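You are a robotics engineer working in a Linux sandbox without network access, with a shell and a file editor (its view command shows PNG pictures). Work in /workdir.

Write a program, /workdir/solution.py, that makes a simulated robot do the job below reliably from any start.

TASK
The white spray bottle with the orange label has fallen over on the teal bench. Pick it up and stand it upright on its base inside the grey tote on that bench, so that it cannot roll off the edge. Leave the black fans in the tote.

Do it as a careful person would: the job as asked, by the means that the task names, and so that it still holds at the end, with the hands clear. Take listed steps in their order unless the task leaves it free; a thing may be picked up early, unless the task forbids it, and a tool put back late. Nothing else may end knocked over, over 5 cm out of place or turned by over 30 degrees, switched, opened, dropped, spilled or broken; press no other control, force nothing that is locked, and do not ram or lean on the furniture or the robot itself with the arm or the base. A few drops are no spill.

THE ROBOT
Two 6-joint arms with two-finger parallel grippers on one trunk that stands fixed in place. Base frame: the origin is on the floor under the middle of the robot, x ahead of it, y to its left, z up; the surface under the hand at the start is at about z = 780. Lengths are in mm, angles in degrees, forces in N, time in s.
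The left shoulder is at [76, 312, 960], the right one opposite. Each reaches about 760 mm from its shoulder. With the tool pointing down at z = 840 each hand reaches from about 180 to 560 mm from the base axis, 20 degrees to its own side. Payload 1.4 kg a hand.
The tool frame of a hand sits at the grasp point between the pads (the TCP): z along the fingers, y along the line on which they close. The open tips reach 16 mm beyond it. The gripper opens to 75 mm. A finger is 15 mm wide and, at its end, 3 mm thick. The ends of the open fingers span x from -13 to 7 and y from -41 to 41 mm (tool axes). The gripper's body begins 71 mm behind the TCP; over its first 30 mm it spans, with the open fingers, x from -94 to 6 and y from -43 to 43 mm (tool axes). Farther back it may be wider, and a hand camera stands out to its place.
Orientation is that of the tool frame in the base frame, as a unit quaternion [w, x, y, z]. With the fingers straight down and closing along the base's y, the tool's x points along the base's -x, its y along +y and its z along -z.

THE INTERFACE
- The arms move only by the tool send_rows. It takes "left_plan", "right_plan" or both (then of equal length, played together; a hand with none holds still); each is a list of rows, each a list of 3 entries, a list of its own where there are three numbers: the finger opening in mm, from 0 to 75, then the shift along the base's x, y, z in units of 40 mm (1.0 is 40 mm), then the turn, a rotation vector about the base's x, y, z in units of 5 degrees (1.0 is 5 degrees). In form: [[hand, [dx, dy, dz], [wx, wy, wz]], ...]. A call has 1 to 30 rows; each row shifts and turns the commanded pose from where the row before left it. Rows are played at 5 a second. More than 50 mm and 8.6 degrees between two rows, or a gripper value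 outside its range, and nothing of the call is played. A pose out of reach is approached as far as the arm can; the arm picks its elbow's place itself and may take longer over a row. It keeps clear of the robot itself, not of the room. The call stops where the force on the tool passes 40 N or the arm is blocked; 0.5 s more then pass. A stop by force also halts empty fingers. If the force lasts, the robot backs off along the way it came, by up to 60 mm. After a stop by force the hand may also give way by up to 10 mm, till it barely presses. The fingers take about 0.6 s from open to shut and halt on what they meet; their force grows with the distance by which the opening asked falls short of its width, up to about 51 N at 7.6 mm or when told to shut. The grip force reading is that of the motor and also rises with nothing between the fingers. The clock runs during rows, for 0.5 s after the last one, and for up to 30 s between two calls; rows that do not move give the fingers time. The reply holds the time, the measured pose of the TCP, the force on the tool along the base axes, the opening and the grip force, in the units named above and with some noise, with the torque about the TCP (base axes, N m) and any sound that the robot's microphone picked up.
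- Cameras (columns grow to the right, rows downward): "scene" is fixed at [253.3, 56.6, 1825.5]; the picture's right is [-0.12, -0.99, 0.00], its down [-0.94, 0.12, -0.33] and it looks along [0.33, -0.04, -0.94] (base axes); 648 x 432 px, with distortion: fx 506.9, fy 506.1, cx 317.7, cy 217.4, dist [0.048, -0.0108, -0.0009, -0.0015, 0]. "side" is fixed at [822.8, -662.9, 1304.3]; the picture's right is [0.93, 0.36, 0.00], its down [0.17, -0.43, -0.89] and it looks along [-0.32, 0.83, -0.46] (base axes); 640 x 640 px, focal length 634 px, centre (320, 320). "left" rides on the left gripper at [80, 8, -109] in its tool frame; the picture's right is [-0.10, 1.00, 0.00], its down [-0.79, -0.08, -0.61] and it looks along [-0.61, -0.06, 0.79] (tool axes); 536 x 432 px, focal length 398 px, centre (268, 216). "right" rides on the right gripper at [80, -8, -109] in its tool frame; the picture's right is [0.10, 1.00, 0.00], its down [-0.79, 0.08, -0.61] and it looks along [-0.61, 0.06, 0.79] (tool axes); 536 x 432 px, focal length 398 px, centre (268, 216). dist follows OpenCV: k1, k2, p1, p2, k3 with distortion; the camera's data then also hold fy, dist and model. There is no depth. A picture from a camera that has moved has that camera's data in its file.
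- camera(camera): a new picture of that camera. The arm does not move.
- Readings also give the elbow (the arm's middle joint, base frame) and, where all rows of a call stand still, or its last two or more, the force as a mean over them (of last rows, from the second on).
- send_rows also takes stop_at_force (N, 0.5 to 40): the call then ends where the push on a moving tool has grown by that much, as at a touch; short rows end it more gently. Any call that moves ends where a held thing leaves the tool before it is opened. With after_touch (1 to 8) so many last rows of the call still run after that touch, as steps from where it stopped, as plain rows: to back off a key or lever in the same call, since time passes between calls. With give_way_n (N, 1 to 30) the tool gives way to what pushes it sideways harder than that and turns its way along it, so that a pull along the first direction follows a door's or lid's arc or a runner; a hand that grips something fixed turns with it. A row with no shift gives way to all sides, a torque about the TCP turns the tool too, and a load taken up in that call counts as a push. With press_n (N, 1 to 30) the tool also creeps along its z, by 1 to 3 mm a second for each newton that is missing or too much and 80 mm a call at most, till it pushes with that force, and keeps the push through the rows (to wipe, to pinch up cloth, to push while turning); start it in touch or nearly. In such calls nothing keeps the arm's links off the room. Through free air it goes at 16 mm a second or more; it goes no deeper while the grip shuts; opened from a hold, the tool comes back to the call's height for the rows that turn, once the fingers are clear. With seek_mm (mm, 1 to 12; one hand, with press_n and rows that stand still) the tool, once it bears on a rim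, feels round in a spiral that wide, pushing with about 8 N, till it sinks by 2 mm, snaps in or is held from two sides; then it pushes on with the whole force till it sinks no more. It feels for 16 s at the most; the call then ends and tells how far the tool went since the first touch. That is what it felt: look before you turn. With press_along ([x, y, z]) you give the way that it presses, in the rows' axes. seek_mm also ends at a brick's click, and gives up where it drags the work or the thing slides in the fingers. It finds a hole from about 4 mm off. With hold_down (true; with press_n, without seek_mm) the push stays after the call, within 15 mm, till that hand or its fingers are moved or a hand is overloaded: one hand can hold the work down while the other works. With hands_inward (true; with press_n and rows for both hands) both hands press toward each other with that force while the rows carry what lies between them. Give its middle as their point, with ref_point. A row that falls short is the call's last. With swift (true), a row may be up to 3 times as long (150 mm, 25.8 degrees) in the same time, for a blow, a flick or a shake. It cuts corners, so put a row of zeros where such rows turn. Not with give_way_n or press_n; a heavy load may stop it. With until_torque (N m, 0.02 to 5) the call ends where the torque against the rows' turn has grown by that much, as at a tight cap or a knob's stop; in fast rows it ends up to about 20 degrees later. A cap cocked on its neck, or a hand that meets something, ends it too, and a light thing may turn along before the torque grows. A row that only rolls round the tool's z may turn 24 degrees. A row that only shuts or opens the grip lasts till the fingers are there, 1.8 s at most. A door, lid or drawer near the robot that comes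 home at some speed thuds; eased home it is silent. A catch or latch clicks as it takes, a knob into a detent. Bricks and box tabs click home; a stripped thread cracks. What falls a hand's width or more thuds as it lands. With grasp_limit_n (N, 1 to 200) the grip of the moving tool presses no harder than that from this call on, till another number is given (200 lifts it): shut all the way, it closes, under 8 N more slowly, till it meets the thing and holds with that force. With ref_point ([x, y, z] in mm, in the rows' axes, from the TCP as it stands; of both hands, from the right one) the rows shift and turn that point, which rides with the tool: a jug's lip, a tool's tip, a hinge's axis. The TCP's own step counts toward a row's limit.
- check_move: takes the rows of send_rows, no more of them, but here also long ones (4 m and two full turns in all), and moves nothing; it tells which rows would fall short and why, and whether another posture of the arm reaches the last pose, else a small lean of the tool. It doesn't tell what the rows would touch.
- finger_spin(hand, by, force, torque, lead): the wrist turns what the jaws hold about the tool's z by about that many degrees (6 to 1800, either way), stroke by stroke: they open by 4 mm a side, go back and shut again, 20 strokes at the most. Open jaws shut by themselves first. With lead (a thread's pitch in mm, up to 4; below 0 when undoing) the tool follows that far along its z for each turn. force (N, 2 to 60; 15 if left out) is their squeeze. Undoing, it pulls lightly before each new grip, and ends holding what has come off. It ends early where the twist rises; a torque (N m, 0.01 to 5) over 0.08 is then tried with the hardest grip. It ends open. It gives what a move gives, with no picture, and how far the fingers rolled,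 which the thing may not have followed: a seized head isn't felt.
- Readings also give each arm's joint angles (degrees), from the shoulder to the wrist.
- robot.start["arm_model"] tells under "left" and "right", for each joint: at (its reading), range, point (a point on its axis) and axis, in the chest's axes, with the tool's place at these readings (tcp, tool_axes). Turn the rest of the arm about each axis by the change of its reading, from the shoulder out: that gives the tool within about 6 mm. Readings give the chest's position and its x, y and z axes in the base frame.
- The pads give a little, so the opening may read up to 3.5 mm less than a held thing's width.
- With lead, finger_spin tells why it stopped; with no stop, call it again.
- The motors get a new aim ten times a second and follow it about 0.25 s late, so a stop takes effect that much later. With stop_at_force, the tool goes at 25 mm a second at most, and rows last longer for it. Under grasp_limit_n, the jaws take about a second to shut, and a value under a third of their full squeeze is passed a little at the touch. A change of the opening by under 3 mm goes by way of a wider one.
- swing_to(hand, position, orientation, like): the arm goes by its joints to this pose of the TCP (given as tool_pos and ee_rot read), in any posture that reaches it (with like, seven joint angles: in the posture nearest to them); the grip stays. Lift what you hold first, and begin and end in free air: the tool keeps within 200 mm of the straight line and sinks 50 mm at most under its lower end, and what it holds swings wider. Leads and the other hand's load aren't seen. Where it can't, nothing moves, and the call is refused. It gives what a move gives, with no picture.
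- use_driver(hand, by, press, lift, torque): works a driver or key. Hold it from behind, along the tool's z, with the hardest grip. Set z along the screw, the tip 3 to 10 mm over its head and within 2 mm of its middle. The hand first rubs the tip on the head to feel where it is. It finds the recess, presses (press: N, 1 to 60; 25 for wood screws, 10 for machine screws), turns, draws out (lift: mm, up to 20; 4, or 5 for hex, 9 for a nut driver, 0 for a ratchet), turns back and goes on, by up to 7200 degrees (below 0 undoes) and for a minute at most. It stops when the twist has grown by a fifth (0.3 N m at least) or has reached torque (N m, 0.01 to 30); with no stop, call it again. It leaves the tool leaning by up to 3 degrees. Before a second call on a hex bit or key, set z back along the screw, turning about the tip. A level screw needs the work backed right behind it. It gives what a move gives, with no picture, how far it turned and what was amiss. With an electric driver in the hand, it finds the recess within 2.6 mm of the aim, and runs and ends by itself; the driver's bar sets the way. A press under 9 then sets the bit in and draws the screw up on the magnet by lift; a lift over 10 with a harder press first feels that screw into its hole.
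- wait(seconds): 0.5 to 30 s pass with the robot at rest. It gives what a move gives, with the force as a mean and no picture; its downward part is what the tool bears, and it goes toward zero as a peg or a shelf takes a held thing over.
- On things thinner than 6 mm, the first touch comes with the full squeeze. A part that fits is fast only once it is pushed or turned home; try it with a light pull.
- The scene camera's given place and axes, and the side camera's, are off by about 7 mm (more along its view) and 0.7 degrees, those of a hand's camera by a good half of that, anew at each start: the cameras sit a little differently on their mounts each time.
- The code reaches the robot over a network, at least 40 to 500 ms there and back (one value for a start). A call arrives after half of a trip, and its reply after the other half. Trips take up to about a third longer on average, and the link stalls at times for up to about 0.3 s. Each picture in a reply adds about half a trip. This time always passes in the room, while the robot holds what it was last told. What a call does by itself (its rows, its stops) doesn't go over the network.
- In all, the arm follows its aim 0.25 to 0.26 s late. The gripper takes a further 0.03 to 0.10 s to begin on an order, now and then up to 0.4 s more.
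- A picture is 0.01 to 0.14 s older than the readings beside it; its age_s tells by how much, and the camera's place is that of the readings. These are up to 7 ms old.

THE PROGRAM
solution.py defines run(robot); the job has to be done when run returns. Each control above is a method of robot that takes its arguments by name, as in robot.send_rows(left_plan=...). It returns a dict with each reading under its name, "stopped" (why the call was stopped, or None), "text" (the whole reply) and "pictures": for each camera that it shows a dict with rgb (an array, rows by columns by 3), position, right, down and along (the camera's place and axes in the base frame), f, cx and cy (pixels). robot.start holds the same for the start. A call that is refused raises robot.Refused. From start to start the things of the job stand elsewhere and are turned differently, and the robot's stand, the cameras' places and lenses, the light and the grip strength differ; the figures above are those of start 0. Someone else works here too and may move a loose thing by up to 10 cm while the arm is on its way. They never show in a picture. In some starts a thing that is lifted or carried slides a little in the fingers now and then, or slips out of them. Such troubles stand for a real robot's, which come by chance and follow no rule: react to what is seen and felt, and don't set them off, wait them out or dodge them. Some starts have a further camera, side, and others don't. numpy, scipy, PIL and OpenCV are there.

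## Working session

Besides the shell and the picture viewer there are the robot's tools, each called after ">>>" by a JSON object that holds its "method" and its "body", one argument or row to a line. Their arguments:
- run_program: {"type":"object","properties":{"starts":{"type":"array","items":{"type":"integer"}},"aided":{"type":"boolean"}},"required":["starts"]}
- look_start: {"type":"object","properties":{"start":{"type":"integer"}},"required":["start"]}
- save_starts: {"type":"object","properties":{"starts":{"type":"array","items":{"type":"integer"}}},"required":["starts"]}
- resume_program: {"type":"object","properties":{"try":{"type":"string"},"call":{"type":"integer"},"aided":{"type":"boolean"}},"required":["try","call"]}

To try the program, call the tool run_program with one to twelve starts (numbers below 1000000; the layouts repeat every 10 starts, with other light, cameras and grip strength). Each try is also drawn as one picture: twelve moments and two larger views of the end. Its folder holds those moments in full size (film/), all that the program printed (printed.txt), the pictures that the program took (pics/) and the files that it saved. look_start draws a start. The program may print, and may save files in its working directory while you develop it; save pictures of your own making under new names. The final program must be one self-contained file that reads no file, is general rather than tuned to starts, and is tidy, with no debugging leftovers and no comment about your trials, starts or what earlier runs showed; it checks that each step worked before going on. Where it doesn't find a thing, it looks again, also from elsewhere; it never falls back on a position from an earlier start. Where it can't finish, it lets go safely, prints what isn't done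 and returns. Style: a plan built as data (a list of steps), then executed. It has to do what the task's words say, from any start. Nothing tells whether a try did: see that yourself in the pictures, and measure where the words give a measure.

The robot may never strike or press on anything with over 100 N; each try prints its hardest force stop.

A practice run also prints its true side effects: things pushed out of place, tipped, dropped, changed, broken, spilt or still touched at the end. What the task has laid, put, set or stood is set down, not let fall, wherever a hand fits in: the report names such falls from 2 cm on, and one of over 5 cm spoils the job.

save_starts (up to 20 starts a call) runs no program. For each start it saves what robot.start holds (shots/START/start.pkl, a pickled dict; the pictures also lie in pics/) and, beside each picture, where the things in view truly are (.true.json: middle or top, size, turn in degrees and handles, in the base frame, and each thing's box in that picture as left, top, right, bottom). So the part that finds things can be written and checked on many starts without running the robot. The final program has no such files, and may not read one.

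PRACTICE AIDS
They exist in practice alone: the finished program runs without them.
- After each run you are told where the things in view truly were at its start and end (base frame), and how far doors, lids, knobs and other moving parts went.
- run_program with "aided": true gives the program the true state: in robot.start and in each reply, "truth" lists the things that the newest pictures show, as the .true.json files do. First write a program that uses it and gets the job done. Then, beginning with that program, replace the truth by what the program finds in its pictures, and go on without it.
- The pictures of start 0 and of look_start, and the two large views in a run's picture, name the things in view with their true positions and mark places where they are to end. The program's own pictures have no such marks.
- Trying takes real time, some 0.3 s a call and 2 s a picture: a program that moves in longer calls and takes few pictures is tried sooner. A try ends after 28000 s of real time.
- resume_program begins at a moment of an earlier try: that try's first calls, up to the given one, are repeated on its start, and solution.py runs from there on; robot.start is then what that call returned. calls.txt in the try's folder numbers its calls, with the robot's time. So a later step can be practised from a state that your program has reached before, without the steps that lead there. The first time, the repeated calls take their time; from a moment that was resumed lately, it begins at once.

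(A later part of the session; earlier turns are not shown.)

>>> {"method": "run_program", "body": {
  "starts": [300,301,302,303,304,305,306,307,311,314,316,317]
}}

```text
start 300: the program ran to its end; ended at 110 s after 36 calls; force stops 0; side effects: none; picture: runs/042_start300/film.png
truly, at the start (base frame, mm): spray bottle middle [512.0, 100.0, 915.0], turned 0.0 degrees; grey fan tote 3 top [763.0, 0.0, 784.0], turned 0.0 degrees; spare fan middle [820.0, 2.0, 793.0], turned 45.0 degrees; spray bottle trigger middle [476.0, 100.0, 1005.0], turned to -0.0 degrees (shut 0.0, open 20.0)
truly, at the end (base frame, mm): spray bottle middle [705.0, 110.0, 919.0], turned 31.0 degrees; grey fan tote 3 top [763.0, 0.0, 784.0], turned 0.0 degrees; spare fan middle [820.0, 2.0, 793.0], turned 45.0 degrees
truly, parts that move: spray bottle trigger turns from 0 (shut) to 20 (open) degrees: -0 at the start, -0 to -0 on the way, -0 at the end
Step: go near the bottle
Step: check that nothing has moved
Step: look at the bottle closely
Step: close in on it
Step: pinch it firmly
Step: lift it
Step: choose its spot
Step: carry it over the spot
Step: lower it
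Step: check that it stands
Step: let go of it
Step: take the hand away
Done: the bottle stands upright in the tote.

start 301: the program ran to its end; ended at 165 s after 53 calls; force stops 0; side effects: none; picture: runs/042_start301/film.png
truly, at the start (base frame, mm): spray bottle middle [340.0, 204.0, 833.0], turned -78.0 degrees; grey fan tote 3 top [730.0, 43.0, 784.0], turned 0.0 degrees; spare fan middle [787.0, 45.0, 793.0], turned 45.0 degrees; spray bottle trigger middle [249.0, 207.0, 799.0], turned to -0.0 degrees (shut 0.0, open 20.0)
truly, at the end (base frame, mm): spray bottle middle [684.0, 121.0, 919.0], turned -60.0 degrees; grey fan tote 3 top [730.0, 43.0, 784.0], turned 0.0 degrees; spare fan middle [787.0, 45.0, 793.0], turned 45.0 degrees
truly, parts that move: spray bottle trigger turns from 0 (shut) to 20 (open) degrees: -0 at the start, -0 to -0 on the way, -0 at the end
Step: go near the bottle
Step: check that nothing has moved
Step: look at the bottle closely
Step: close in on it
Step: pinch it lightly
Step: tip it up
Step: check that it stands
Step: let go of it
Step: take the hand away
Step: go near the bottle
Step: check that nothing has moved
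Step: look at the bottle closely
Step: close in on it
Step: pinch it firmly
Step: lift it
Step: choose its spot
Step: carry it over the spot
Step: lower it
Step: check that it stands
Step: let go of it
Step: take the hand away
Done: the bottle stands upright in the tote.

start 302: the program ran to its end; ended at 154 s after 59 calls; force stops 0; side effects: none; picture: runs/042_start302/film.png
truly, at the start (base frame, mm): spray bottle middle [512.0, 150.0, 915.0], turned 0.0 degrees; grey fan tote 3 top [745.0, 50.0, 784.0], turned 0.0 degrees; spare fan middle [802.0, 52.0, 793.0], turned 45.0 degrees; spray bottle trigger middle [476.0, 150.0, 1005.0], turned to -0.0 degrees (shut 0.0, open 20.0)
truly, at the end (base frame, mm): spray bottle middle [669.0, 95.0, 919.0], turned -61.0 degrees; grey fan tote 3 top [745.0, 50.0, 784.0], turned 0.0 degrees; spare fan middle [802.0, 52.0, 793.0], turned 45.0 degrees
truly, parts that move: spray bottle trigger turns from 0 (shut) to 20 (open) degrees: -0 at the start, -0 to -0 on the way, -0 at the end
Step: go near the bottle
Step: check that nothing has moved
Step: look at the bottle closely
Step: close in on it
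Step: pinch it firmly
Step: lift it
Setback: the move was stopped in row 20 (left hand): the held thing left the tool; the commanded pose is now the measured one
Step: go near the bottle
Step: check that nothing has moved
Step: look at the bottle closely
Step: close in on it
Step: pinch it firmly
Step: lift it
Step: choose its spot
Step: carry it over the spot
Step: lower it
Step: check that it stands
Step: let go of it
Step: take the hand away
Done: the bottle stands upright in the tote.

start 303: the program ran to its end; ended at 267 s after 94 calls; force stops 0; side effects: none; picture: runs/042_start303/film.png
truly, at the start (base frame, mm): spray bottle middle [562.0, 200.0, 915.0], turned 0.0 degrees; grey fan tote 3 top [730.0, -56.0, 784.0], turned 0.0 degrees; spare fan middle [787.0, -54.0, 793.0], turned 45.0 degrees; spray bottle trigger middle [526.0, 200.0, 1005.0], turned to -0.0 degrees (shut 0.0, open 20.0); grey fan tote 3 middle [730.0, -56.0, 840.0], turned 90.0 degrees; spare fan middle [801.0, -179.0, 793.0], turned 26.0 degrees
truly, at the end (base frame, mm): spray bottle middle [658.0, 9.0, 919.0], turned -73.0 degrees; grey fan tote 3 top [730.0, -56.0, 784.0], turned 0.0 degrees; spare fan middle [787.0, -54.0, 793.0], turned 45.0 degrees
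truly, parts that move: spray bottle trigger turns from 0 (shut) to 20 (open) degrees: -0 at the start, -0 to -0 on the way, -0 at the end
Step: go near the bottle
Step: check that nothing has moved
Step: look at the bottle closely
Step: close in on it
Step: pinch it firmly
Step: lift it
Setback: the move was stopped in row 21 (left hand): the held thing left the tool; the commanded pose is now the measured one
Step: go near the bottle
Step: check that nothing has moved
Step: look at the bottle closely
Step: close in on it
Step: pinch it firmly
Step: lift it
Setback: the move was stopped in row 21 (left hand): the held thing left the tool; the commanded pose is now the measured one
Step: go near the bottle
Step: check that nothing has moved
Step: look at the bottle closely
Step: close in on it
Step: pinch it firmly
Step: lift it
Setback: the move was stopped in row 15 (left hand): the held thing left the tool; the commanded pose is now the measured one
Step: go near the bottle
Step: check that nothing has moved
Step: look at the bottle closely
Step: close in on it
Step: pinch it firmly
Step: lift it
Step: choose its spot
Step: carry it over the spot
Step: lower it
Step: check that it stands
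Step: let go of it
Step: take the hand away
Done: the bottle stands upright in the tote.

start 304: the program ran to its end; ended at 152 s after 57 calls; force stops 0; side effects: none; picture: runs/042_start304/film.png
truly, at the start (base frame, mm): spray bottle middle [352.0, 197.0, 833.0], turned -77.0 degrees; grey fan tote 3 top [730.0, 264.0, 784.0], turned 0.0 degrees; spare fan middle [787.0, 266.0, 793.0], turned 45.0 degrees; spray bottle trigger middle [261.0, 200.0, 799.0], turned to -0.0 degrees (shut 0.0, open 20.0)
truly, at the end (base frame, mm): spray bottle middle [684.0, 317.0, 919.0], turned 45.0 degrees; grey fan tote 3 top [730.0, 264.0, 784.0], turned 0.0 degrees; spare fan middle [787.0, 266.0, 793.0], turned 45.0 degrees; spray bottle trigger middle [658.0, 291.0, 1009.0], turned to -0.0 degrees (shut 0.0, open 20.0)
truly, parts that move: spray bottle trigger turns from 0 (shut) to 20 (open) degrees: -0 at the start, -0 to -0 on the way, -0 at the end
Step: go near the bottle
Step: check that nothing has moved
Step: look at the bottle closely
Step: close in on it
Step: pinch it lightly
Step: tip it up
Step: check that it stands
Step: let go of it
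Step: take the hand away
Step: go near the bottle
Step: check that nothing has moved
Step: look at the bottle closely
Step: close in on it
Step: pinch it firmly
Step: lift it
Step: choose its spot
Step: carry it over the spot
Step: lower it
Step: check that it stands
Step: let go of it
Step: take the hand away
Done: the bottle stands upright in the tote.

start 305: the program ran to its end; ended at 199 s after 74 calls; force stops 0; side effects: none; picture: runs/042_start305/film.png
truly, at the start (base frame, mm): spray bottle middle [612.0, 150.0, 915.0], turned 0.0 degrees; grey fan tote 3 top [780.0, -114.0, 784.0], turned 0.0 degrees; spare fan middle [837.0, -112.0, 793.0], turned 45.0 degrees; spray bottle trigger middle [576.0, 150.0, 1005.0], turned to -0.0 degrees (shut 0.0, open 20.0)
truly, at the end (base frame, mm): spray bottle middle [729.0, -212.0, 919.0], turned 46.0 degrees; grey fan tote 3 top [780.0, -114.0, 784.0], turned 0.0 degrees; spare fan middle [837.0, -112.0, 793.0], turned 45.0 degrees
truly, parts that move: spray bottle trigger turns from 0 (shut) to 20 (open) degrees: -0 at the start, -0 to -0 on the way, -0 at the end
Step: go near the bottle
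Step: check that nothing has moved
Step: look at the bottle closely
Step: close in on it
Step: pinch it firmly
Step: lift it
Step: choose its spot
Step: carry it over the spot
Step: lower it
Step: check that it stands
Step: let go of it
Step: take the hand away
Step: go near the bottle
Step: check that nothing has moved
Step: look at the bottle closely
Step: close in on it
Step: pinch it firmly
Step: lift it
Step: choose its spot
Step: carry it over the spot
Step: lower it
Step: check that it stands
Step: let go of it
Step: take the hand away
Done: the bottle stands upright in the tote.

start 306: the program ran to its end; ended at 209 s after 74 calls; force stops 0; side effects: none; picture: runs/042_start306/film.png
truly, at the start (base frame, mm): spray bottle middle [397.0, 199.0, 833.0], turned -77.0 degrees; grey fan tote 3 top [780.0, 153.0, 784.0], turned 0.0 degrees; spare fan middle [837.0, 155.0, 793.0], turned 45.0 degrees; spray bottle trigger middle [305.0, 202.0, 799.0], turned to -0.0 degrees (shut 0.0, open 20.0)
truly, at the end (base frame, mm): spray bottle middle [716.0, 174.0, 919.0], turned -61.0 degrees; grey fan tote 3 top [780.0, 153.0, 784.0], turned 0.0 degrees; spare fan middle [837.0, 155.0, 793.0], turned 45.0 degrees
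truly, parts that move: spray bottle trigger turns from 0 (shut) to 20 (open) degrees: -0 at the start, -0 to -0 on the way, -0 at the end
Step: go near the bottle
Step: check that nothing has moved
Step: look at the bottle closely
Step: close in on it
Step: pinch it lightly
Step: tip it up
Setback: the move was stopped in row 16 (left hand): the held thing left the tool; the commanded pose is now the measured one
Step: go near the bottle
Step: check that nothing has moved
Step: look at the bottle closely
Step: close in on it
Step: pinch it lightly
Step: tip it up
Step: check that it stands
Step: let go of it
Step: take the hand away
Step: go near the bottle
Step: check that nothing has moved
Step: look at the bottle closely
Step: close in on it
Step: pinch it firmly
Step: lift it
Step: choose its spot
Step: carry it over the spot
Step: lower it
Step: check that it stands
Step: let go of it
Step: take the hand away
Done: the bottle stands upright in the tote.

start 307: the program ran to its end; ended at 221 s after 62 calls; force stops 0; side effects: none; picture: runs/042_start307/film.png
truly, at the start (base frame, mm): spray bottle middle [754.0, 185.0, 868.0], turned -85.0 degrees; grey fan tote 3 top [708.0, 50.0, 784.0], turned 0.0 degrees; spare fan middle [765.0, 51.0, 793.0], turned 46.0 degrees
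truly, at the end (base frame, mm): spray bottle middle [631.0, 183.0, 919.0], turned -81.0 degrees; grey fan tote 3 top [727.0, 65.0, 784.0], turned 2.0 degrees; spare fan middle [790.0, 61.0, 793.0], turned 46.0 degrees; spray bottle trigger middle [625.0, 220.0, 1009.0], turned to -0.0 degrees (shut 0.0, open 20.0)
truly, parts that move: spray bottle trigger turns from 0 (shut) to 20 (open) degrees: -0 at the start, -0 to -0 on the way, -0 at the end
Step: go near the bottle
Step: check that nothing has moved
Step: look at the bottle closely
Step: go to the tote's wall
Step: check that nothing has moved
Step: take hold of the wall
Step: slide the tote
Step: leave the wall
Step: go near the bottle
Step: check that nothing has moved
Step: look at the bottle closely
Step: close in on it
Step: pinch it lightly
Step: tip it up
Step: check that it stands
Step: let go of it
Step: take the hand away
Step: go near the bottle
Step: check that nothing has moved
Step: look at the bottle closely
Step: go to the tote's wall
Step: check that nothing has moved
Step: take hold of the wall
Step: slide the tote
Step: leave the wall
Done: the bottle stands upright in the tote.

start 311: the program ran to its end; ended at 181 s after 52 calls; force stops 0; side effects: none; picture: runs/042_start311/film.png
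truly, at the start (base frame, mm): spray bottle middle [340.0, 204.0, 833.0], turned -78.0 degrees; grey fan tote 3 top [730.0, 43.0, 784.0], turned 0.0 degrees; spare fan middle [787.0, 45.0, 793.0], turned 45.0 degrees; spray bottle trigger middle [249.0, 207.0, 799.0], turned to -0.0 degrees (shut 0.0, open 20.0)
truly, at the end (base frame, mm): spray bottle middle [675.0, 96.0, 919.0], turned -59.0 degrees; grey fan tote 3 top [730.0, 43.0, 784.0], turned 0.0 degrees; spare fan middle [787.0, 45.0, 793.0], turned 45.0 degrees
truly, parts that move: spray bottle trigger turns from 0 (shut) to 20 (open) degrees: -0 at the start, -0 to -0 on the way, -0 at the end
Step: go near the bottle
Step: check that nothing has moved
Step: look at the bottle closely
Step: close in on it
Step: pinch it lightly
Step: tip it up
Step: check that it stands
Step: let go of it
Step: take the hand away
Step: go near the bottle
Step: check that nothing has moved
Step: look at the bottle closely
Step: close in on it
Step: pinch it firmly
Step: lift it
Step: choose its spot
Step: carry it over the spot
Step: lower it
Step: check that it stands
Step: let go of it
Step: take the hand away
Done: the bottle stands upright in the tote.

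start 314: the program ran to its end; ended at 170 s after 52 calls; force stops 0; side effects: none; picture: runs/042_start314/film.png
truly, at the start (base frame, mm): spray bottle middle [352.0, 197.0, 833.0], turned -77.0 degrees; grey fan tote 3 top [730.0, 264.0, 784.0], turned 0.0 degrees; spare fan middle [787.0, 266.0, 793.0], turned 45.0 degrees; spray bottle trigger middle [261.0, 200.0, 799.0], turned to -0.0 degrees (shut 0.0, open 20.0)
truly, at the end (base frame, mm): spray bottle middle [681.0, 287.0, 919.0], turned 44.0 degrees; grey fan tote 3 top [730.0, 264.0, 784.0], turned 0.0 degrees; spare fan middle [787.0, 266.0, 793.0], turned 45.0 degrees; spray bottle trigger middle [654.0, 261.0, 1009.0], turned to -0.0 degrees (shut 0.0, open 20.0)
truly, parts that move: spray bottle trigger turns from 0 (shut) to 20 (open) degrees: -0 at the start, -0 to -0 on the way, -0 at the end
Step: go near the bottle
Step: check that nothing has moved
Step: look at the bottle closely
Step: close in on it
Step: pinch it lightly
Step: tip it up
Step: check that it stands
Step: let go of it
Step: take the hand away
Step: go near the bottle
Step: check that nothing has moved
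Step: look at the bottle closely
Step: close in on it
Step: pinch it firmly
Step: lift it
Step: choose its spot
Step: carry it over the spot
Step: lower it
Step: check that it stands
Step: let go of it
Step: take the hand away
Done: the bottle stands upright in the tote.

start 316: the program ran to its end; ended at 188 s after 55 calls; force stops 0; side effects: none; picture: runs/042_start316/film.png
truly, at the start (base frame, mm): spray bottle middle [397.0, 199.0, 833.0], turned -77.0 degrees; grey fan tote 3 top [780.0, 153.0, 784.0], turned 0.0 degrees; spare fan middle [837.0, 155.0, 793.0], turned 45.0 degrees; spray bottle trigger middle [305.0, 202.0, 799.0], turned to -0.0 degrees (shut 0.0, open 20.0)
truly, at the end (base frame, mm): spray bottle middle [704.0, 180.0, 919.0], turned -60.0 degrees; grey fan tote 3 top [780.0, 153.0, 784.0], turned 0.0 degrees; spare fan middle [837.0, 155.0, 793.0], turned 45.0 degrees
truly, parts that move: spray bottle trigger turns from 0 (shut) to 20 (open) degrees: -0 at the start, -0 to -0 on the way, -0 at the end
Step: go near the bottle
Step: check that nothing has moved
Step: look at the bottle closely
Step: close in on it
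Step: pinch it lightly
Step: tip it up
Step: check that it stands
Step: let go of it
Step: take the hand away
Step: go near the bottle
Step: check that nothing has moved
Step: look at the bottle closely
Step: close in on it
Step: pinch it firmly
Step: lift it
Step: choose its spot
Step: carry it over the spot
Step: lower it
Step: check that it stands
Step: let go of it
Step: take the hand away
Done: the bottle stands upright in the tote.

start 317: the program ran to its end; ended at 202 s after 61 calls; force stops 0; side effects: none; picture: runs/042_start317/film.png
truly, at the start (base frame, mm): spray bottle middle [754.0, 185.0, 868.0], turned -85.0 degrees; grey fan tote 3 top [708.0, 50.0, 784.0], turned 0.0 degrees; spare fan middle [765.0, 51.0, 793.0], turned 46.0 degrees
truly, at the end (base frame, mm): spray bottle middle [613.0, 187.0, 919.0], turned -87.0 degrees; grey fan tote 3 top [724.0, 69.0, 784.0], turned 2.0 degrees; spare fan middle [786.0, 66.0, 793.0], turned 46.0 degrees; spray bottle trigger middle [611.0, 224.0, 1009.0], turned to -0.0 degrees (shut 0.0, open 20.0)
truly, parts that move: spray bottle trigger turns from 0 (shut) to 20 (open) degrees: -0 at the start, -0 to -0 on the way, -0 at the end
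Step: go near the bottle
Step: check that nothing has moved
Step: look at the bottle closely
Step: go to the tote's wall
Step: check that nothing has moved
Step: take hold of the wall
Step: slide the tote
Step: leave the wall
Step: go near the bottle
Step: check that nothing has moved
Step: look at the bottle closely
Step: close in on it
Step: pinch it lightly
Step: tip it up
Step: check that it stands
Step: let go of it
Step: take the hand away
Step: go near the bottle
Step: check that nothing has moved
Step: look at the bottle closely
Step: go to the tote's wall
Step: check that nothing has moved
Step: take hold of the wall
Step: slide the tote
Step: leave the wall
Done: the bottle stands upright in the tote.
```

View /workdir/runs/042_start307/film.png

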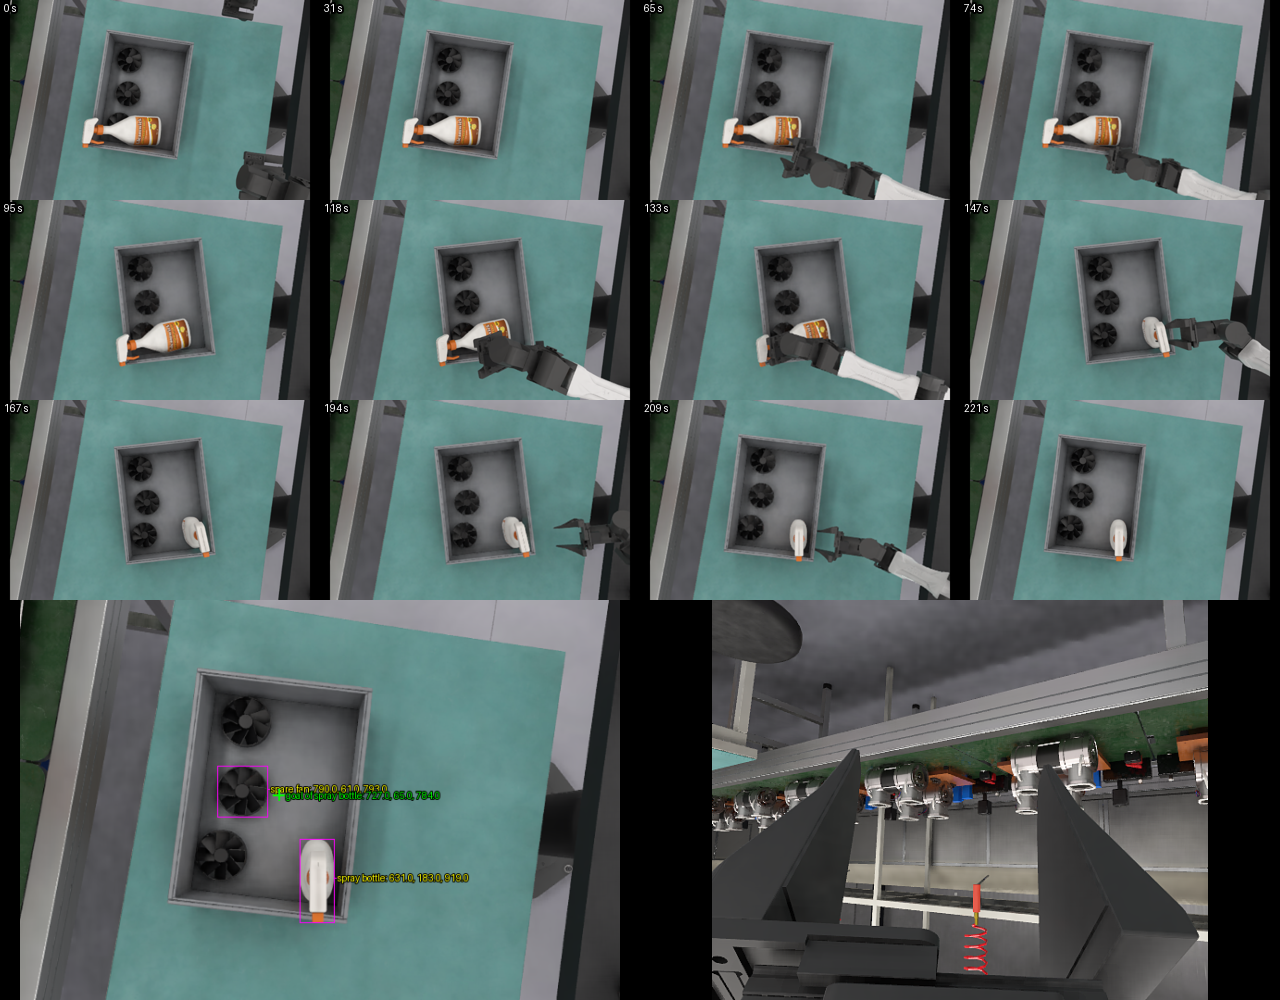

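View /workdir/runs/042_start303/film.png

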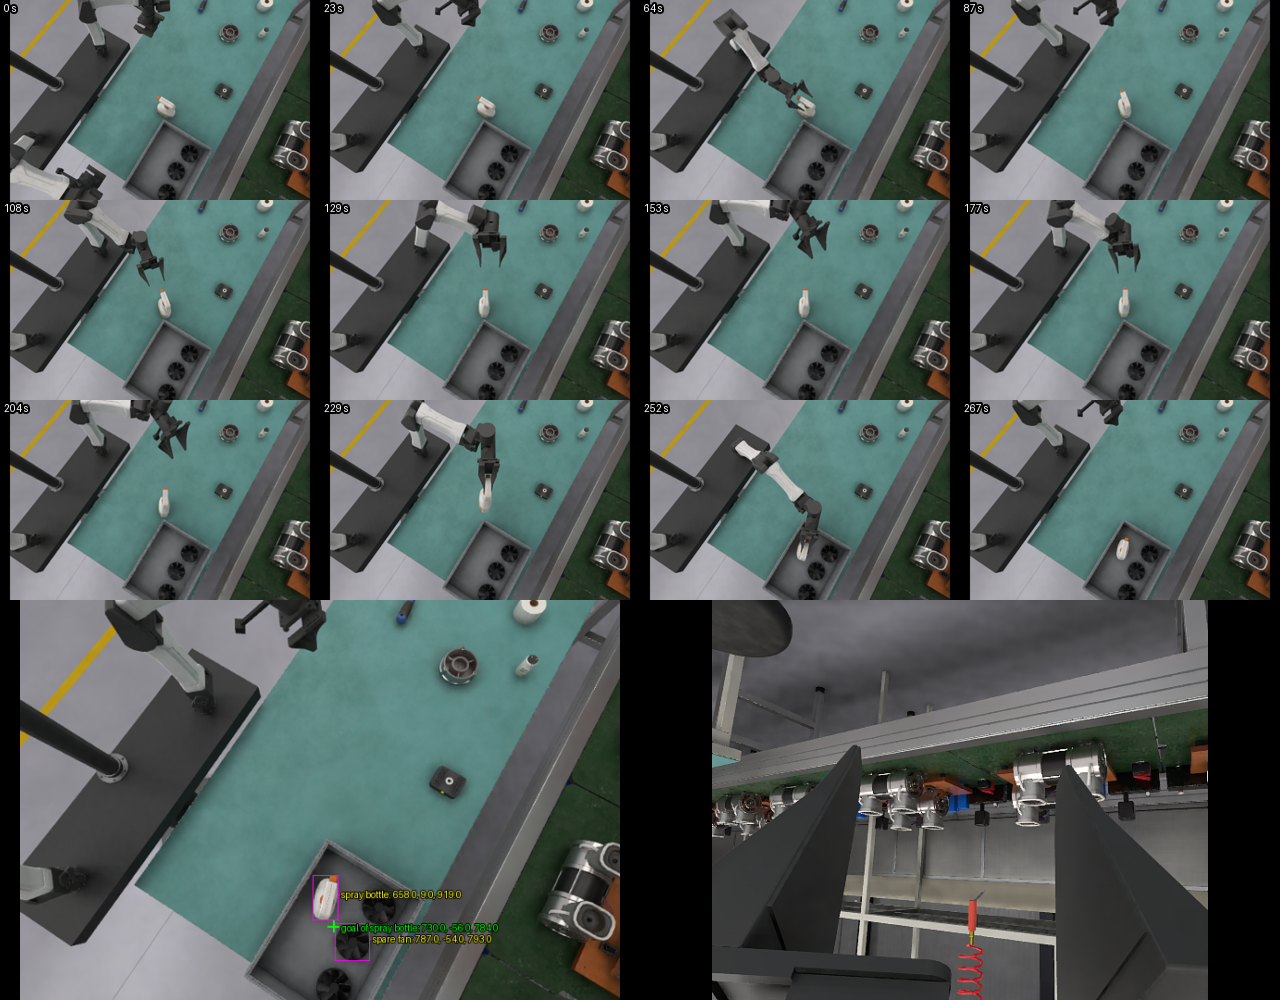

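```bash
cd /workdir && ls runs/042_start303 runs/042_start303/film && cp solution.py solution_run042.py
```

```text
runs/042_start303:
calls.txt
film
film.png
pics
printed.txt
solution.py

runs/042_start303/film:
00_0s.png
01_23s.png
02_64s.png
03_87s.png
04_108s.png
05_129s.png
06_153s.png
07_177s.png
08_204s.png
09_229s.png
10_252s.png
11_267s.png
```

>>> {"method": "run_program", "body": {
  "starts": [8,9,308,309]
}}

```text
start 8: the simulator could not run this start; take another

start 9: the simulator could not run this start; take another

start 308: the simulator could not run this start; take another

start 309: the simulator could not run this start; take another
```

```bash
cd /workdir && cat src/60_arm.py
```

```text
# --------------------------------------------------------------- arm control

BRISK, GENTLE, SLOW, CREEP = (32, 6), (17, 3), (9, 2), (5, 1)  # top speeds, mm and degrees a row
MOST_LAG = 10.5  # a joint that ends a call much farther off its aim counts as blocked
LEAST_BEND = 17.0  # with its elbow any straighter the arm does not follow
MOST_ROWS = 30
EASING = (0.0, 0.0, 0.35, 0.7, 1.0)
FULL_GRIP, LIGHT_GRIP = 200.0, 20.0  # under the light grip the bottle still swivels


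class Setback(Exception):
    """A step did not work, so the job has to be looked at afresh."""


class Stopped(Setback):
    """The robot ended a call early, in some row."""

    def __init__(self, why):
        super().__init__(f"the move was {why}")
        row = re.search(r"row (\d+)", why)
        self.row = int(row[1]) if row else MOST_ROWS


def strides(poses):
    """The shifts and rotation vectors from each pose to the next."""
    return np.diff(poses[:, :3, 3], axis=0), rotvec(poses[1:] @ inv(poses[:-1]))


class Arm:
    """Moves one arm, making up for its joints' friction and for how they yield to a load."""

    def __init__(self, robot, hand):
        self.robot, self.hand, self.chain = robot, hand, Chain(hand, robot.start)
        self.readings = robot.start
        self.opening = OPEN
        self.load_place = np.zeros(3)
        self.skew = np.zeros(6)  # how far the joints are seen to be from their readings
        self.yielded = np.zeros(6)  # how far the load holds them off their aims
        self.play = np.zeros(6)  # how far friction holds them back
        self.aim = self.q  # the joint angles last commanded, where they are known
        self.in_step = True  # not so after a stop, till the arm is known to be free
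        self.trail = [(self.q, 0.0)]  # postures and loads since the fingers last moved

    @property
    def read_pose(self):
        w, *xyz = self.readings[f"{self.hand}_ee_rot"]
        pose = shift(*self.readings[f"{self.hand}_tool_pos"])
        pose[:3, :3] = Rotation.from_quat([*xyz, w]).as_matrix()
        return pose

    @property
    def q(self):
        return self.chain.solve(self.read_pose)[0] + self.skew

    @property
    def tool(self):
        return self.chain.tool(self.q)

    def align(self, error):
        """Takes the wrist to be turned by this rotation vector from what was believed."""
        rates = rotvec(self.chain.tool(self.q + np.eye(6)[3:]) @ inv(self.tool))
        self.skew[3:] += np.linalg.solve(rates @ rates.T + 0.08 * np.eye(3), rates @ error)
        self.skew = np.clip(self.skew, -9, 9)

    @property
    def gap(self):
        return self.readings[f"{self.hand}_finger_gap"]

    @property
    def holds(self):
        return self.opening == 0 and self.gap > 8

    @property
    def load(self):
        return self.trail[-1][1]

    def can_halt(self, tools):
        """At which of some tool poses a call may end while the arm bears the whole load."""
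        lag = WEIGHT * self.chain.sag(self.chain.solve(tools)[0], self.load_place) + self.skew
        return np.abs(lag).max(-1) < MOST_LAG

    def send(self, shifts, turns, **options):
        rows = [[self.opening, (a / 40).tolist(), (b / 5).tolist()] for a, b in zip(shifts, turns)]
        try:
            self.readings = self.robot.send_rows(**{f"{self.hand}_plan": rows}, **options)
        except self.robot.Refused as refusal:
            raise Setback(f"the move was refused: {refusal}") from refusal
        if self.readings["stopped"]:
            self.aim, self.in_step = None, False
            raise Stopped(str(self.readings["stopped"]))

    def pause(self):
        self.readings = self.robot.wait(seconds=1)

    def fingers(self, opening, force=FULL_GRIP):
        self.opening, self.yielded = float(opening), np.zeros(6)
        self.trail = [(self.q, 0.0)]
        self.send(*np.zeros((2, 4, 3)), grasp_limit_n=force)
        if opening and abs(self.gap - opening) > 6:
            raise Setback("the fingers did not open")

    def glide(self, path, yields, weights):
        """One call, with a posture, its yield and its load for the start and for each row."""
        path = path + np.linspace(self.q - path[0], 0, len(path))
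        plays = [self.play]
        for step in np.diff(path, axis=0):
            plays.append(np.clip(plays[-1] + np.clip(5 * step, -FRICTION, FRICTION), -FRICTION, FRICTION))
        aims, play = path + plays - yields - self.skew, plays[-1]
        if self.aim is not None:  # a small error of the model is made up for, a larger one is a touch
            error, most = self.aim - aims[0], 0.8 + 0.2 * np.abs(yields[-1])
            aims = aims + np.linspace(error, np.clip(error, -most, most), len(aims))
        eased = weights[-1] > 0.85 * WEIGHT
        if eased:  # leaves part of the load to the friction, which moves nothing
            play = np.where(np.abs(yields[-1]) > FRICTION, FRICTION * np.sign(yields[-1]), play)
            aims = np.vstack([aims, aims[-1] + np.outer(EASING, play - plays[-1])])
        aims[1:] = np.clip(aims[1:], self.chain.low + [0, 0, 12, 0, 0, 0], self.chain.high)
        try:
            self.send(*strides(self.chain.tool(aims)))
        except Stopped as stop:
            row = min(stop.row, len(path)) - 1
            self.yielded = np.clip(self.q - path[row], *np.sort([np.zeros(6), yields[row]], 0)) * self.holds
            self.trail += list(zip(path, weights))[1:row + 1]
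            raise
        self.aim, self.yielded = aims[-1] if self.in_step else None, yields[-1]
        self.play = play if eased else np.clip(play + path[-1] - self.q, -FRICTION, FRICTION)
        self.trail += list(zip(path, weights))[1:]

    def follow(self, path, pace, weights=0.0):
        """Goes through some postures, easing in and out; weights: the load at each."""
        weights = np.broadcast_to(weights, len(path))
        yields = np.vstack([self.yielded, weights[:, None] * self.chain.sag(path, self.load_place)])
        path, weights = np.vstack([self.q, path]), np.array([self.load, *weights])
        fine = np.linspace(0, len(path) - 1, 40 * len(path))
        shifts, turns = strides(self.chain.tool(resampled(path - yields, fine)))
        effort = np.cumsum([0, *np.maximum(norm(shifts) / pace[0], norm(turns) / pace[1]) + 1e-6])
        needed, most = 1.6 * effort[-1], MOST_ROWS - len(EASING)
        haste = 2 if weights.max() > WEIGHT / 2 else 1  # under load it is better to hurry than to halt
        calls = int(needed / haste / (most - 2)) + 1
        ease = (1 - np.cos(np.linspace(0, np.pi, min(int(needed / calls) + 3, most) + 1))) / 2
        for call in range(calls):
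            rows = np.interp((call + ease) * effort[-1] / calls, effort, fine)
            self.glide(*(resampled(table, rows) for table in (path, yields, weights)))
            if self.opening == 0 and not self.holds:
                raise Setback("there is nothing between the fingers")

    def through(self, tools, pace, weights=0.0):
        """Goes through some tool poses, or as near as the arm gets."""
        path, slack = self.chain.solve(tools, LEAST_BEND)
        if slack.min() < -15:
            raise Setback("the way is out of the arm's reach")
        self.follow(path, pace, weights)

    def settle(self, goal, within, weight=0.0):
        """Works off what the tool lags behind a pose, till that is within some mm."""
        for _ in range(2):
            nearest = self.chain.tool(self.chain.solve(goal, LEAST_BEND)[0])
            (miss,), (twist,) = strides(np.array([self.tool, nearest]))
            if max(norm(miss), 2 * norm(twist)) > within:
                self.through(goal[None], SLOW, weight)
```

```bash
cd /workdir && cat src/70_job.py
```

```text
# ------------------------------------------------------------------- the job

ROUNDS = 18
IDLE_ROUNDS = 3  # so many in a row may fail before a move is even begun
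UPRIGHT = 7.0  # the bottle counts as standing up to this tilt
RELAY_COST = 0.6  # for standing the bottle on the bench on its way, to take it anew
PARKED = (-35.0, *TUCKED)
LOOKOUTS = [  # the posture of both arms, and whether their cameras look as well
    (PARKED, False), ((-75.0, *TUCKED), False),
    ((10.0, -25.0, 85.0, 85.0, 90.0, 0.0), True), ((-25.0, -25.0, 85.0, 85.0, 90.0, 0.0), True)]


def settled(view, bottle, room):
    """A bottle at rest, moved along the line of sight onto what it rests on,
    and put exactly upright if it nearly is."""
    floor = room.floor_under(bottle[:3, 3])
    if abs(BOTTLE.lowest(bottle) - floor) < 40:
        bottle = fit_bottle([view], bottle, floor=floor, first=6)[0]
    if tilt(bottle) < UPRIGHT and abs(bottle[2, 3] - floor) < 40:
        bottle = at_level(turned(bottle, righting(bottle), apply(bottle, MIDDLE)), floor)
    return bottle


class Job:
    """What is known of the bottle and the tote, and the steps that act on it."""

    def __init__(self, robot):
        self.robot = robot
        self.arms = {hand: Arm(robot, hand) for hand in SIDES}
        self.chains = [arm.chain for arm in self.arms.values()]
        self.fixed = [camera for camera in ("scene", "side") if camera in robot.start["pictures"]]
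        self.offsets = {}  # how far each fixed camera is seen to be from its given place
        self.pinches = all_pinches()
        self.room = self.bottle = None
        self.overview = self.chart = None  # the camera in which the tote was found, and that view
        self.relays = None  # places on the bench where the bottle may be stood, with their costs
        self.shove = self.home = None  # the tote's move in progress, and its pose before the first
        self.way = self.arm = self.angle = None  # the move in progress, its arm, its angle on the bottle
        self.clear_sight = False  # whether the hand's camera last showed the bottle beyond doubt

    # --- looking

    def view(self, camera):
        picture = self.robot.camera(camera=camera)["pictures"][camera]
        if camera in self.fixed:
            correction = shift(*self.offsets[camera])
            blockers = [solid for arm in self.arms.values() for solid in arm.chain.solids(arm.q, arm.gap)]
        else:
            arm = self.arms[camera]
            correction = arm.tool @ inv(arm.read_pose)
            blockers = [apply(arm.tool, solid) for solid in finger_solids(arm.gap)]
        return View(picture, correction, blockers)

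    def look_for_both(self, cameras):
        """Finds the tote and the bottle anew; tells whether both were seen."""
        self.offsets = {camera: np.zeros(3) for camera in self.fixed}
        room = bottle = None
        for camera in cameras:
            view = self.view(camera)
            tote = None if room else find_tote(view, tote_guesses(view))
            if tote is not None:
                self.overview, self.chart, room = camera, view, Room(tote, [])
            view.block(room.walls() if room else [])
            if bottle is None:
                bottle, witness = find_bottle(view), view
            if tote is not None:
                room.fans = find_fans(view, room, bottle)
            if room and bottle is not None:
                self.room, self.bottle = room, settled(witness, bottle, room)
                return True
        self.room, self.bottle = room or self.room, bottle
        return False

    def survey(self):
        if self.room is None:
            self.look_for_both(self.fixed)
        for posture, with_hands in LOOKOUTS:
            for arm in self.arms.values():
                self.travel(arm, np.array(posture))
                arm.skew[:] = 0
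            if self.look_for_both([*self.fixed, *(self.arms if with_hands else ())]):
                return
        raise Setback("the bottle and the tote were not both found")

    @property
    def seat(self):
        return NECK if self.shove else self.way.pinch.seat[:3, 3]

    def sight(self, span, loose):
        """The bottle's pose as the working hand's camera shows it."""
        bottle, share = refind_bottle(self.view(self.arm.hand), self.bottle, self.seat, span, loose)
        if share < 0.35:
            raise Setback("the hand's camera does not show the bottle where it should be")
        self.clear_sight = share > 0.78
        return bottle

    def align_hand(self, seen, actual):
        """Learns the wrist's skew from how the bottle, truly turned like `actual`, appears to the
        hand's camera. Places the bottle by that, and tells how far its seat then is from `actual`."""
        tool = self.arm.tool
        self.arm.align(rotvec(actual @ inv(seen)))
        self.bottle = self.arm.tool @ inv(tool) @ seen
        return apply(self.bottle, self.seat) - apply(actual, self.seat)

    def move_camera(self, camera, step):
        """Takes a camera to be off by this much more, and with it what it has shown."""
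        if camera in self.fixed:
            self.offsets[camera] = self.offsets[camera] + step
        if camera == self.overview:
            self.room = self.room.moved(shift(*step[:2]))

    def track_tote(self, view):
        """Follows the tote and the fans to where a new picture shows them."""
        view.blockers += [apply(self.bottle, solid) for solid in BOTTLE.solids]
        tote = find_tote(view, [self.room.tote])
        tote = find_tote(view, tote_guesses(view)) if tote is None else tote
        if tote is None:
            return
        self.room = self.room.moved(tote @ inv(self.room.tote))
        for fan in find_fans(view, self.room, None, least=0.35):
            if norm(self.room.fans - fan).min(initial=np.inf) > 20:
                self.room.fans = np.vstack([self.room.fans, fan])

    def observe(self):
        """Measures the held bottle's tilt, and the tote's place beside it, from outside."""
        views = [self.view(camera) for camera in self.fixed]
        for view in views:
            view.block(self.room.walls())
        bottle, drifts = fit_bottle(views, self.bottle, self.seat, loose=(1, 4), drift=10, first=16)
        sure = [agreement(view, shift(*-drift) @ bottle) > 0.5 for view, drift in zip(views, drifts)]
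        step = np.zeros(3)
        if any(sure) and self.clear_sight:
            step = self.align_hand(self.bottle, bottle)
        elif any(sure):
            self.bottle = bottle
        for camera, view, drift in zip(self.fixed, views, drifts * np.array(sure)[:, None] + step):
            self.move_camera(camera, drift)
            if camera == self.overview:
                view.eye = view.eye + drift
                self.track_tote(view)

    def check_unmoved(self):
        if self.overview not in self.fixed:
            return
        view, tote = self.view(self.overview), self.room.tote
        view.block(self.room.walls())
        if len(outline(view, self.bottle)[0]) > 60:
            bottle = fit_bottle([view], self.bottle, loose=(6, 3), first=8)[0]
            moved = apply(bottle, MIDDLE) - apply(self.bottle, MIDDLE)
            if agreement(view, bottle) < 0.45 or norm(moved[:2]) > 8:
                raise Setback("the bottle is no longer where it was")
        self.track_tote(view)
        if norm((self.room.tote - tote)[:2, 3]) > 15:
            raise Setback("the tote is no longer where it was")

    # --- moving the empty hand

    def distance(self, points):
        """How far points are from everything; what is not yet found may stand anywhere."""
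        if self.room is None or self.bottle is None:
            return points[..., 2] - BENCH - 270
        return np.minimum(self.room.headroom(points), BOTTLE.distance(self.bottle, points))

    def travel(self, arm, posture):
        if np.abs(arm.q - posture).max() > 4:
            arm.follow(plan_travel(arm.chain, arm.q, posture, arm.opening, self.distance)[1:], BRISK)
        if np.abs(arm.q - posture).max() > 8:
            raise Setback(f"the {arm.hand} arm did not get where it was sent")
        arm.in_step = True

    def go_to(self, tool, opening):
        if opening != self.arm.opening:
            self.arm.fingers(opening)
        self.travel(self.arm, self.arm.chain.solve(tool)[0])

    def grasp_poses(self, *backs):
        return self.bottle @ np.array([self.way.pinch.grasp(self.angle, back) for back in backs])

    def locate(self, span, loose):
        """Places the untouched bottle, and the room with it, by the hand's camera."""
        step = self.align_hand(self.sight(span, loose), self.bottle)
        if norm(step) > span + 12:
            raise Setback("the bottle has moved")
        for camera in {self.overview, *self.fixed}:
            self.move_camera(camera, step)

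    def close_in(self):
        """Brings the pads to their seat in stages, guided by the hand's camera."""
        self.arm.through(self.grasp_poses(80, 65, 50), GENTLE)
        self.locate(12, 3)
        self.arm.through(self.grasp_poses(40, 20, 0), GENTLE)
        for tolerance in (2.5, 4, 7, 10):
            self.locate(8, 3)
            goal, = self.grasp_poses(0)
            if norm((goal - self.arm.tool)[:3, 3]) < tolerance:
                return
            self.arm.settle(goal, 2)
        raise Setback("the pads do not get to their seat")

    def withdraw(self):
        """Takes the open hand back from the bottle, and upward where that has more room."""
        tool, pinch = self.arm.tool, self.way.pinch
        bottle = tool @ inv(pinch.grasp(self.angle))
        ways = [between(tool, shift(z=rise) @ bottle @ pinch.grasp(self.angle, STANDOFF), 8)
                for rise in (25, 0, 60, 120)]

        def cost(way):
            beside = BOTTLE.distance(bottle, self.arm.chain.points(self.arm.chain.solve(way)[0], self.arm.opening))
            leeway = arm_leeway(self.arm.chain, way, self.arm.opening, self.room)
            return np.minimum(risk(leeway), 5).sum() + np.minimum(risk(beside.min(-1) + 8), 5).sum()

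        self.arm.through(ways[np.argmin([cost(way) + i / 4 for i, way in enumerate(ways)])], GENTLE)

    # --- moving the bottle

    def pinch(self, force):
        self.arm.fingers(0, force)
        if not self.way.pinch.width * 0.6 < self.arm.gap < self.way.pinch.width + 7:
            raise Setback(f"the fingers shut on {self.arm.gap:.0f} mm, not on their seat")
        self.bottle = self.sight(8, 3)

    @property
    def grasp(self):
        return inv(self.bottle) @ self.arm.tool

    def move_bottle(self, goals, pace, weights, within=np.inf):
        """Moves the held bottle through some poses, and sees how it then sits in the fingers."""
        grasp = self.grasp
        self.arm.load_place = apply(inv(grasp), BALANCE)
        try:
            self.arm.through(goals @ grasp, pace, weights)
            self.arm.settle(goals[-1] @ grasp, within, np.ravel(weights)[-1])
        finally:
            self.bottle = self.arm.tool @ inv(grasp)
        self.bottle = self.sight(10, 3)

    def bring(self, goal, within):
        self.move_bottle(between(self.bottle, goal, 8), GENTLE, WEIGHT, within)

    def lift(self):
        """Takes the bottle's weight while twisting it on the spot, and lifts it to the carrying level."""
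        start, _, lifted = self.way.bottles[:3]
        twisted = turned(self.bottle, rotvec(lifted @ inv(start)), self.bottle[:3, 3])
        goals = np.array([self.bottle, *between(self.bottle, shift(z=JUST_OFF) @ twisted, 8)])
        self.move_bottle(goals, GENTLE, borne(np.linspace(0, JUST_OFF, len(goals))), within=10)
        self.bring(at_level(twisted, lifted[2, 3]), within=10)
        self.observe()

    def spots(self):
        """Where the bottle may be stood next, and the cost of each place."""
        return [np.concatenate(pair) for pair in zip(tote_spots(self.room), self.relays)]

    def choose_spot(self):
        """Plans the rest of the way anew from what is known by now."""
        way = plan_carry(self.arm.chain, self.way.pinch, self.angle, self.grasp,
                         self.bottle, *self.spots(), self.room)
        if way.chain is None:
            raise Setback("no free spot can be reached with this grasp")
        self.way = way
        if norm(apply(way.bottles[2], BOTTLE.corners) - apply(self.bottle, BOTTLE.corners)).max() > 20:
            self.bring(way.bottles[2], within=10)

    def carry_over(self):
        """Brings the bottle over its spot, or as near as the wrist can hold it still,
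        and follows the tote if that is seen elsewhere."""
        for tolerance in (8, 10, 12, 15, 20):
            tote, way = self.room.tote, np.array([self.bottle, *between(self.bottle, self.way.bottles[-2], 8)])
            halt = way[np.flatnonzero(self.arm.can_halt(way @ self.grasp)).max(initial=0)]
            self.bring(halt, within=6)
            self.observe()
            move = self.room.tote @ inv(tote)
            self.way.bottles[-2:] = move @ self.way.bottles[-2:]
            if norm((self.room.tote - tote)[:2, 3]) > 25 or self.room.gap_to(self.way.bottles[-1]) < 5:
                self.choose_spot()
            elif norm((move @ halt - self.bottle)[:2, 3]) < tolerance:
                return
        raise Setback("the bottle does not come to hang over its spot")

    def lower(self):
        """Lowers the bottle till it is just over its spot, and then hands its weight to the floor.
        Where the wrist cannot hold it still that low, it goes on till the floor takes half of it."""
        over, spot = self.way.bottles[-2:]
        low = shift(z=32) @ spot
        way = [*between(self.bottle, over, 4), *between(over, low, 8)]
        if self.arm.can_halt(low @ self.grasp):
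            self.move_bottle(np.array(way), GENTLE, WEIGHT, within=5)
        else:
            self.move_bottle(np.array([*way, spot, spot]), GENTLE, [WEIGHT] * (len(way) + 1) + [WEIGHT / 2])
        self.move_bottle(shift(z=[-2, -2]) @ spot, SLOW, [self.arm.load, 0])

    def tip_up(self):
        """Raises the bottle's head while its base stays down and it swivels between the pads."""
        pinch, planned = self.way.pinch, self.way.bottles
        bottles = shift(*apply(self.bottle, self.seat) - apply(planned[0], self.seat)) @ planned
        parts = np.linspace(0, 1, len(bottles))
        weights = WEIGHT * BALANCE[2] / self.seat[2] * np.clip(1.5 - 2 * parts, 0, 1)
        self.arm.load_place = np.array(pinch.pad)
        self.arm.through((bottles @ pinch.grasp(self.way.angles))[1:], GENTLE, weights[1:])
        self.angle = self.way.angles[-1]
        self.bottle = self.arm.tool @ inv(pinch.grasp(self.angle))
        self.bottle = self.sight(20, 8)

    def steady(self):
        """Makes sure that the held bottle is upright, moving its head over its base if not. The arm
        bears no load by now and is too soft to hold one up, so the base rests on something."""
        for tolerance in (3, 3, 4, UPRIGHT):
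            self.observe()
            base = self.bottle[:3, 3]
            if BOTTLE.lowest(self.bottle) > self.room.floor_under(base) + 35:
                raise Setback("the bottle has come to rest on something else")
            if tilt(self.bottle) < tolerance:
                return
            self.move_bottle(between(self.bottle, turned(self.bottle, righting(self.bottle), base), 4), SLOW, 0.0)
        raise Setback("the bottle does not come to stand on its base")

    def release(self):
        self.arm.fingers(self.way.pinch.opening)

    # --- moving the tote

    @property
    def tote_frame(self):
        """The tote's pose, at the height at which the hand's camera has seen the bottle in it."""
        return shift(z=(self.bottle - self.shove.bottle)[2, 3]) @ self.room.tote

    def go_to_wall(self):
        self.go_to(self.tote_frame @ self.shove.holds[0], WALL_OPENING)

    def meet_wall(self):
        tools = self.tote_frame @ self.shove.holds[1:]
        self.arm.through(tools, GENTLE)
        if self.shove.pinched:
            self.arm.settle(tools[-1], 4)
            self.arm.fingers(0)
            if not 8 < self.arm.gap < 22:
                raise Setback(f"the fingers shut on {self.arm.gap:.0f} mm, not on the tote's wall")

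    def slide_tote(self, seen_at):
        self.home = seen_at if self.home is None else self.home
        self.arm.through(self.tote_frame @ self.shove.moves @ self.shove.holds[-1], CREEP)
        move = self.room.tote @ self.shove.moves[-1] @ inv(self.room.tote)
        self.room, self.bottle = self.room.moved(move), move @ self.bottle

    def leave_wall(self):
        self.arm.fingers(WALL_OPENING)
        self.arm.through(self.arm.tool @ inv(self.shove.holds[-1]) @ self.shove.holds[-2::-1], GENTLE)

    # --- ending a move that went wrong

    def put_back(self):
        """Takes a bottle that is still held, and does not as good as stand, back the way it came."""
        base = self.bottle[:3, 3]
        stands = tilt(self.bottle) < UPRIGHT and base[2] < self.room.floor_under(base) + 35
        if self.arm.holds and not stands:
            path, weights = map(np.array, zip(*self.arm.trail[::-1]))
            self.arm.follow(path, GENTLE, weights)
            self.angle = self.way.angles[0]
        if self.arm.holds:
            self.bottle = self.arm.tool @ inv(self.way.pinch.grasp(self.angle))

    def put_down(self):
        """Lowers a bottle that still hangs in the fingers onto whatever is under it."""
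        if self.arm.holds and self.arm.load > 0:
            bottle = self.arm.tool @ inv(self.way.pinch.grasp(self.angle))
            goal = shift(z=BENCH - BOTTLE.lowest(bottle)) @ self.arm.tool
            self.arm.through(np.array([goal, goal]), SLOW, [self.arm.load, 0])

    def back_off(self):
        self.arm.pause()  # fingers that have lost the bottle need a moment to show it
        if self.shove:
            actions = [self.leave_wall]
        else:
            self.way.pinch.cost += 0.25
            near = self.arm.opening == 0 or norm(apply(self.bottle, self.seat) - self.arm.tool[:3, 3]) < 90
            actions = [self.put_back, self.put_down, self.release, self.withdraw] if near else []
        for action in actions:
            try:
                action()
            except Setback as setback:
                print(f"While backing off: {setback}")

    # --- the plan

    def bottle_is_placed(self):
        return (tilt(self.bottle) < UPRIGHT and self.room.in_tote(self.bottle[:3, 3]) > 15
                and self.room.gap_to(self.bottle) > -10)

    def choose_transfer(self):
        """A standing bottle goes to the tote, or to a place on the bench from which that is much easier."""
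        places = bench_spots(self.room, self.chart)
        self.relays = places[:0], np.zeros(0)
        way = plan_transfer(self.chains, self.pinches, self.bottle, *self.spots(), self.room)
        if way.cost > 1.5 + RELAY_COST:
            onward = [plan_transfer(self.chains, self.pinches, place, *self.spots(), self.room).cost
                      for place in places]
            self.relays = places, RELAY_COST + np.array(onward)
            way = plan_transfer(self.chains, self.pinches, self.bottle, *self.spots(), self.room)
        return way

    def choose_move(self):
        """The way to move the bottle or the shove for the tote, whichever is to come next."""
        if self.bottle_is_placed():
            return None if self.home is None else plan_return(self.chains, self.bottle, self.room, self.home)
        if tilt(self.bottle) < UPRIGHT:
            return self.choose_transfer()
        return plan_rescue(self.chains, self.pinches, self.bottle, self.room, self.chart)

    def steps_for_tote(self):
        return [("go near the bottle", self.go_to, self.shove.lookout, WALL_OPENING),
                ("check that nothing has moved", self.check_unmoved),
                ("look at the bottle closely", self.locate, 40, 5),
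                ("go to the tote's wall", self.go_to_wall),
                ("check that nothing has moved", self.check_unmoved),
                ("take hold of the wall", self.meet_wall),
                ("slide the tote", self.slide_tote, self.room.tote),
                ("leave the wall", self.leave_wall)]

    def steps_for_bottle(self):
        pinch = self.way.pinch
        approach = [("go near the bottle", self.go_to, self.bottle @ pinch.lookout(self.angle), pinch.opening),
                    ("check that nothing has moved", self.check_unmoved),
                    ("look at the bottle closely", self.locate, 40, 5),
                    ("close in on it", self.close_in)]
        stand_up = [("pinch it lightly", self.pinch, LIGHT_GRIP),
                    ("tip it up", self.tip_up)]
        carry = [("pinch it firmly", self.pinch, FULL_GRIP),
                 ("lift it", self.lift),
                 ("choose its spot", self.choose_spot),
                 ("carry it over the spot", self.carry_over),
                 ("lower it", self.lower)]
        leave = [("check that it stands", self.steady),
                 ("let go of it", self.release),
                 ("take the hand away", self.withdraw)]
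        return approach + (stand_up if tilt(self.bottle) > UPRIGHT else carry) + leave

    def plan(self):
        """The next move as a list of steps (what each does, its method, its arguments); none if all is done."""
        move = self.choose_move()
        if move is None:
            return []
        if move.cost == np.inf:
            raise Setback("no arm has a clear way for the next move")
        self.arm = self.arms[move.chain.hand]
        if isinstance(move, Shove):
            self.shove = move
            return self.steps_for_tote()
        self.shove, self.way, self.angle = None, move, move.angles[0]
        return self.steps_for_bottle()


def run(robot):
    job, idle = Job(robot), 0
    for rounds_left in reversed(range(ROUNDS)):
        job.arm = None
        try:
            job.survey()
            steps = job.plan()
            if not steps:
                print("Done: the bottle stands upright in the tote.")
                return
            for what, action, *arguments in steps if rounds_left else []:
                print(f"Step: {what}")
                action(*arguments)
        except Setback as setback:
            print(f"Setback: {setback}")
            if job.arm:
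                job.back_off()
        idle = 0 if job.arm else idle + 1
        if idle == IDLE_ROUNDS:
            break
    if job.room and job.bottle is not None and job.bottle_is_placed():
        print("Not done: the bottle stands in the tote, but the tote is not back in its place.")
    else:
        print("Not done: the bottle was not seen to stand upright in the tote.")
```

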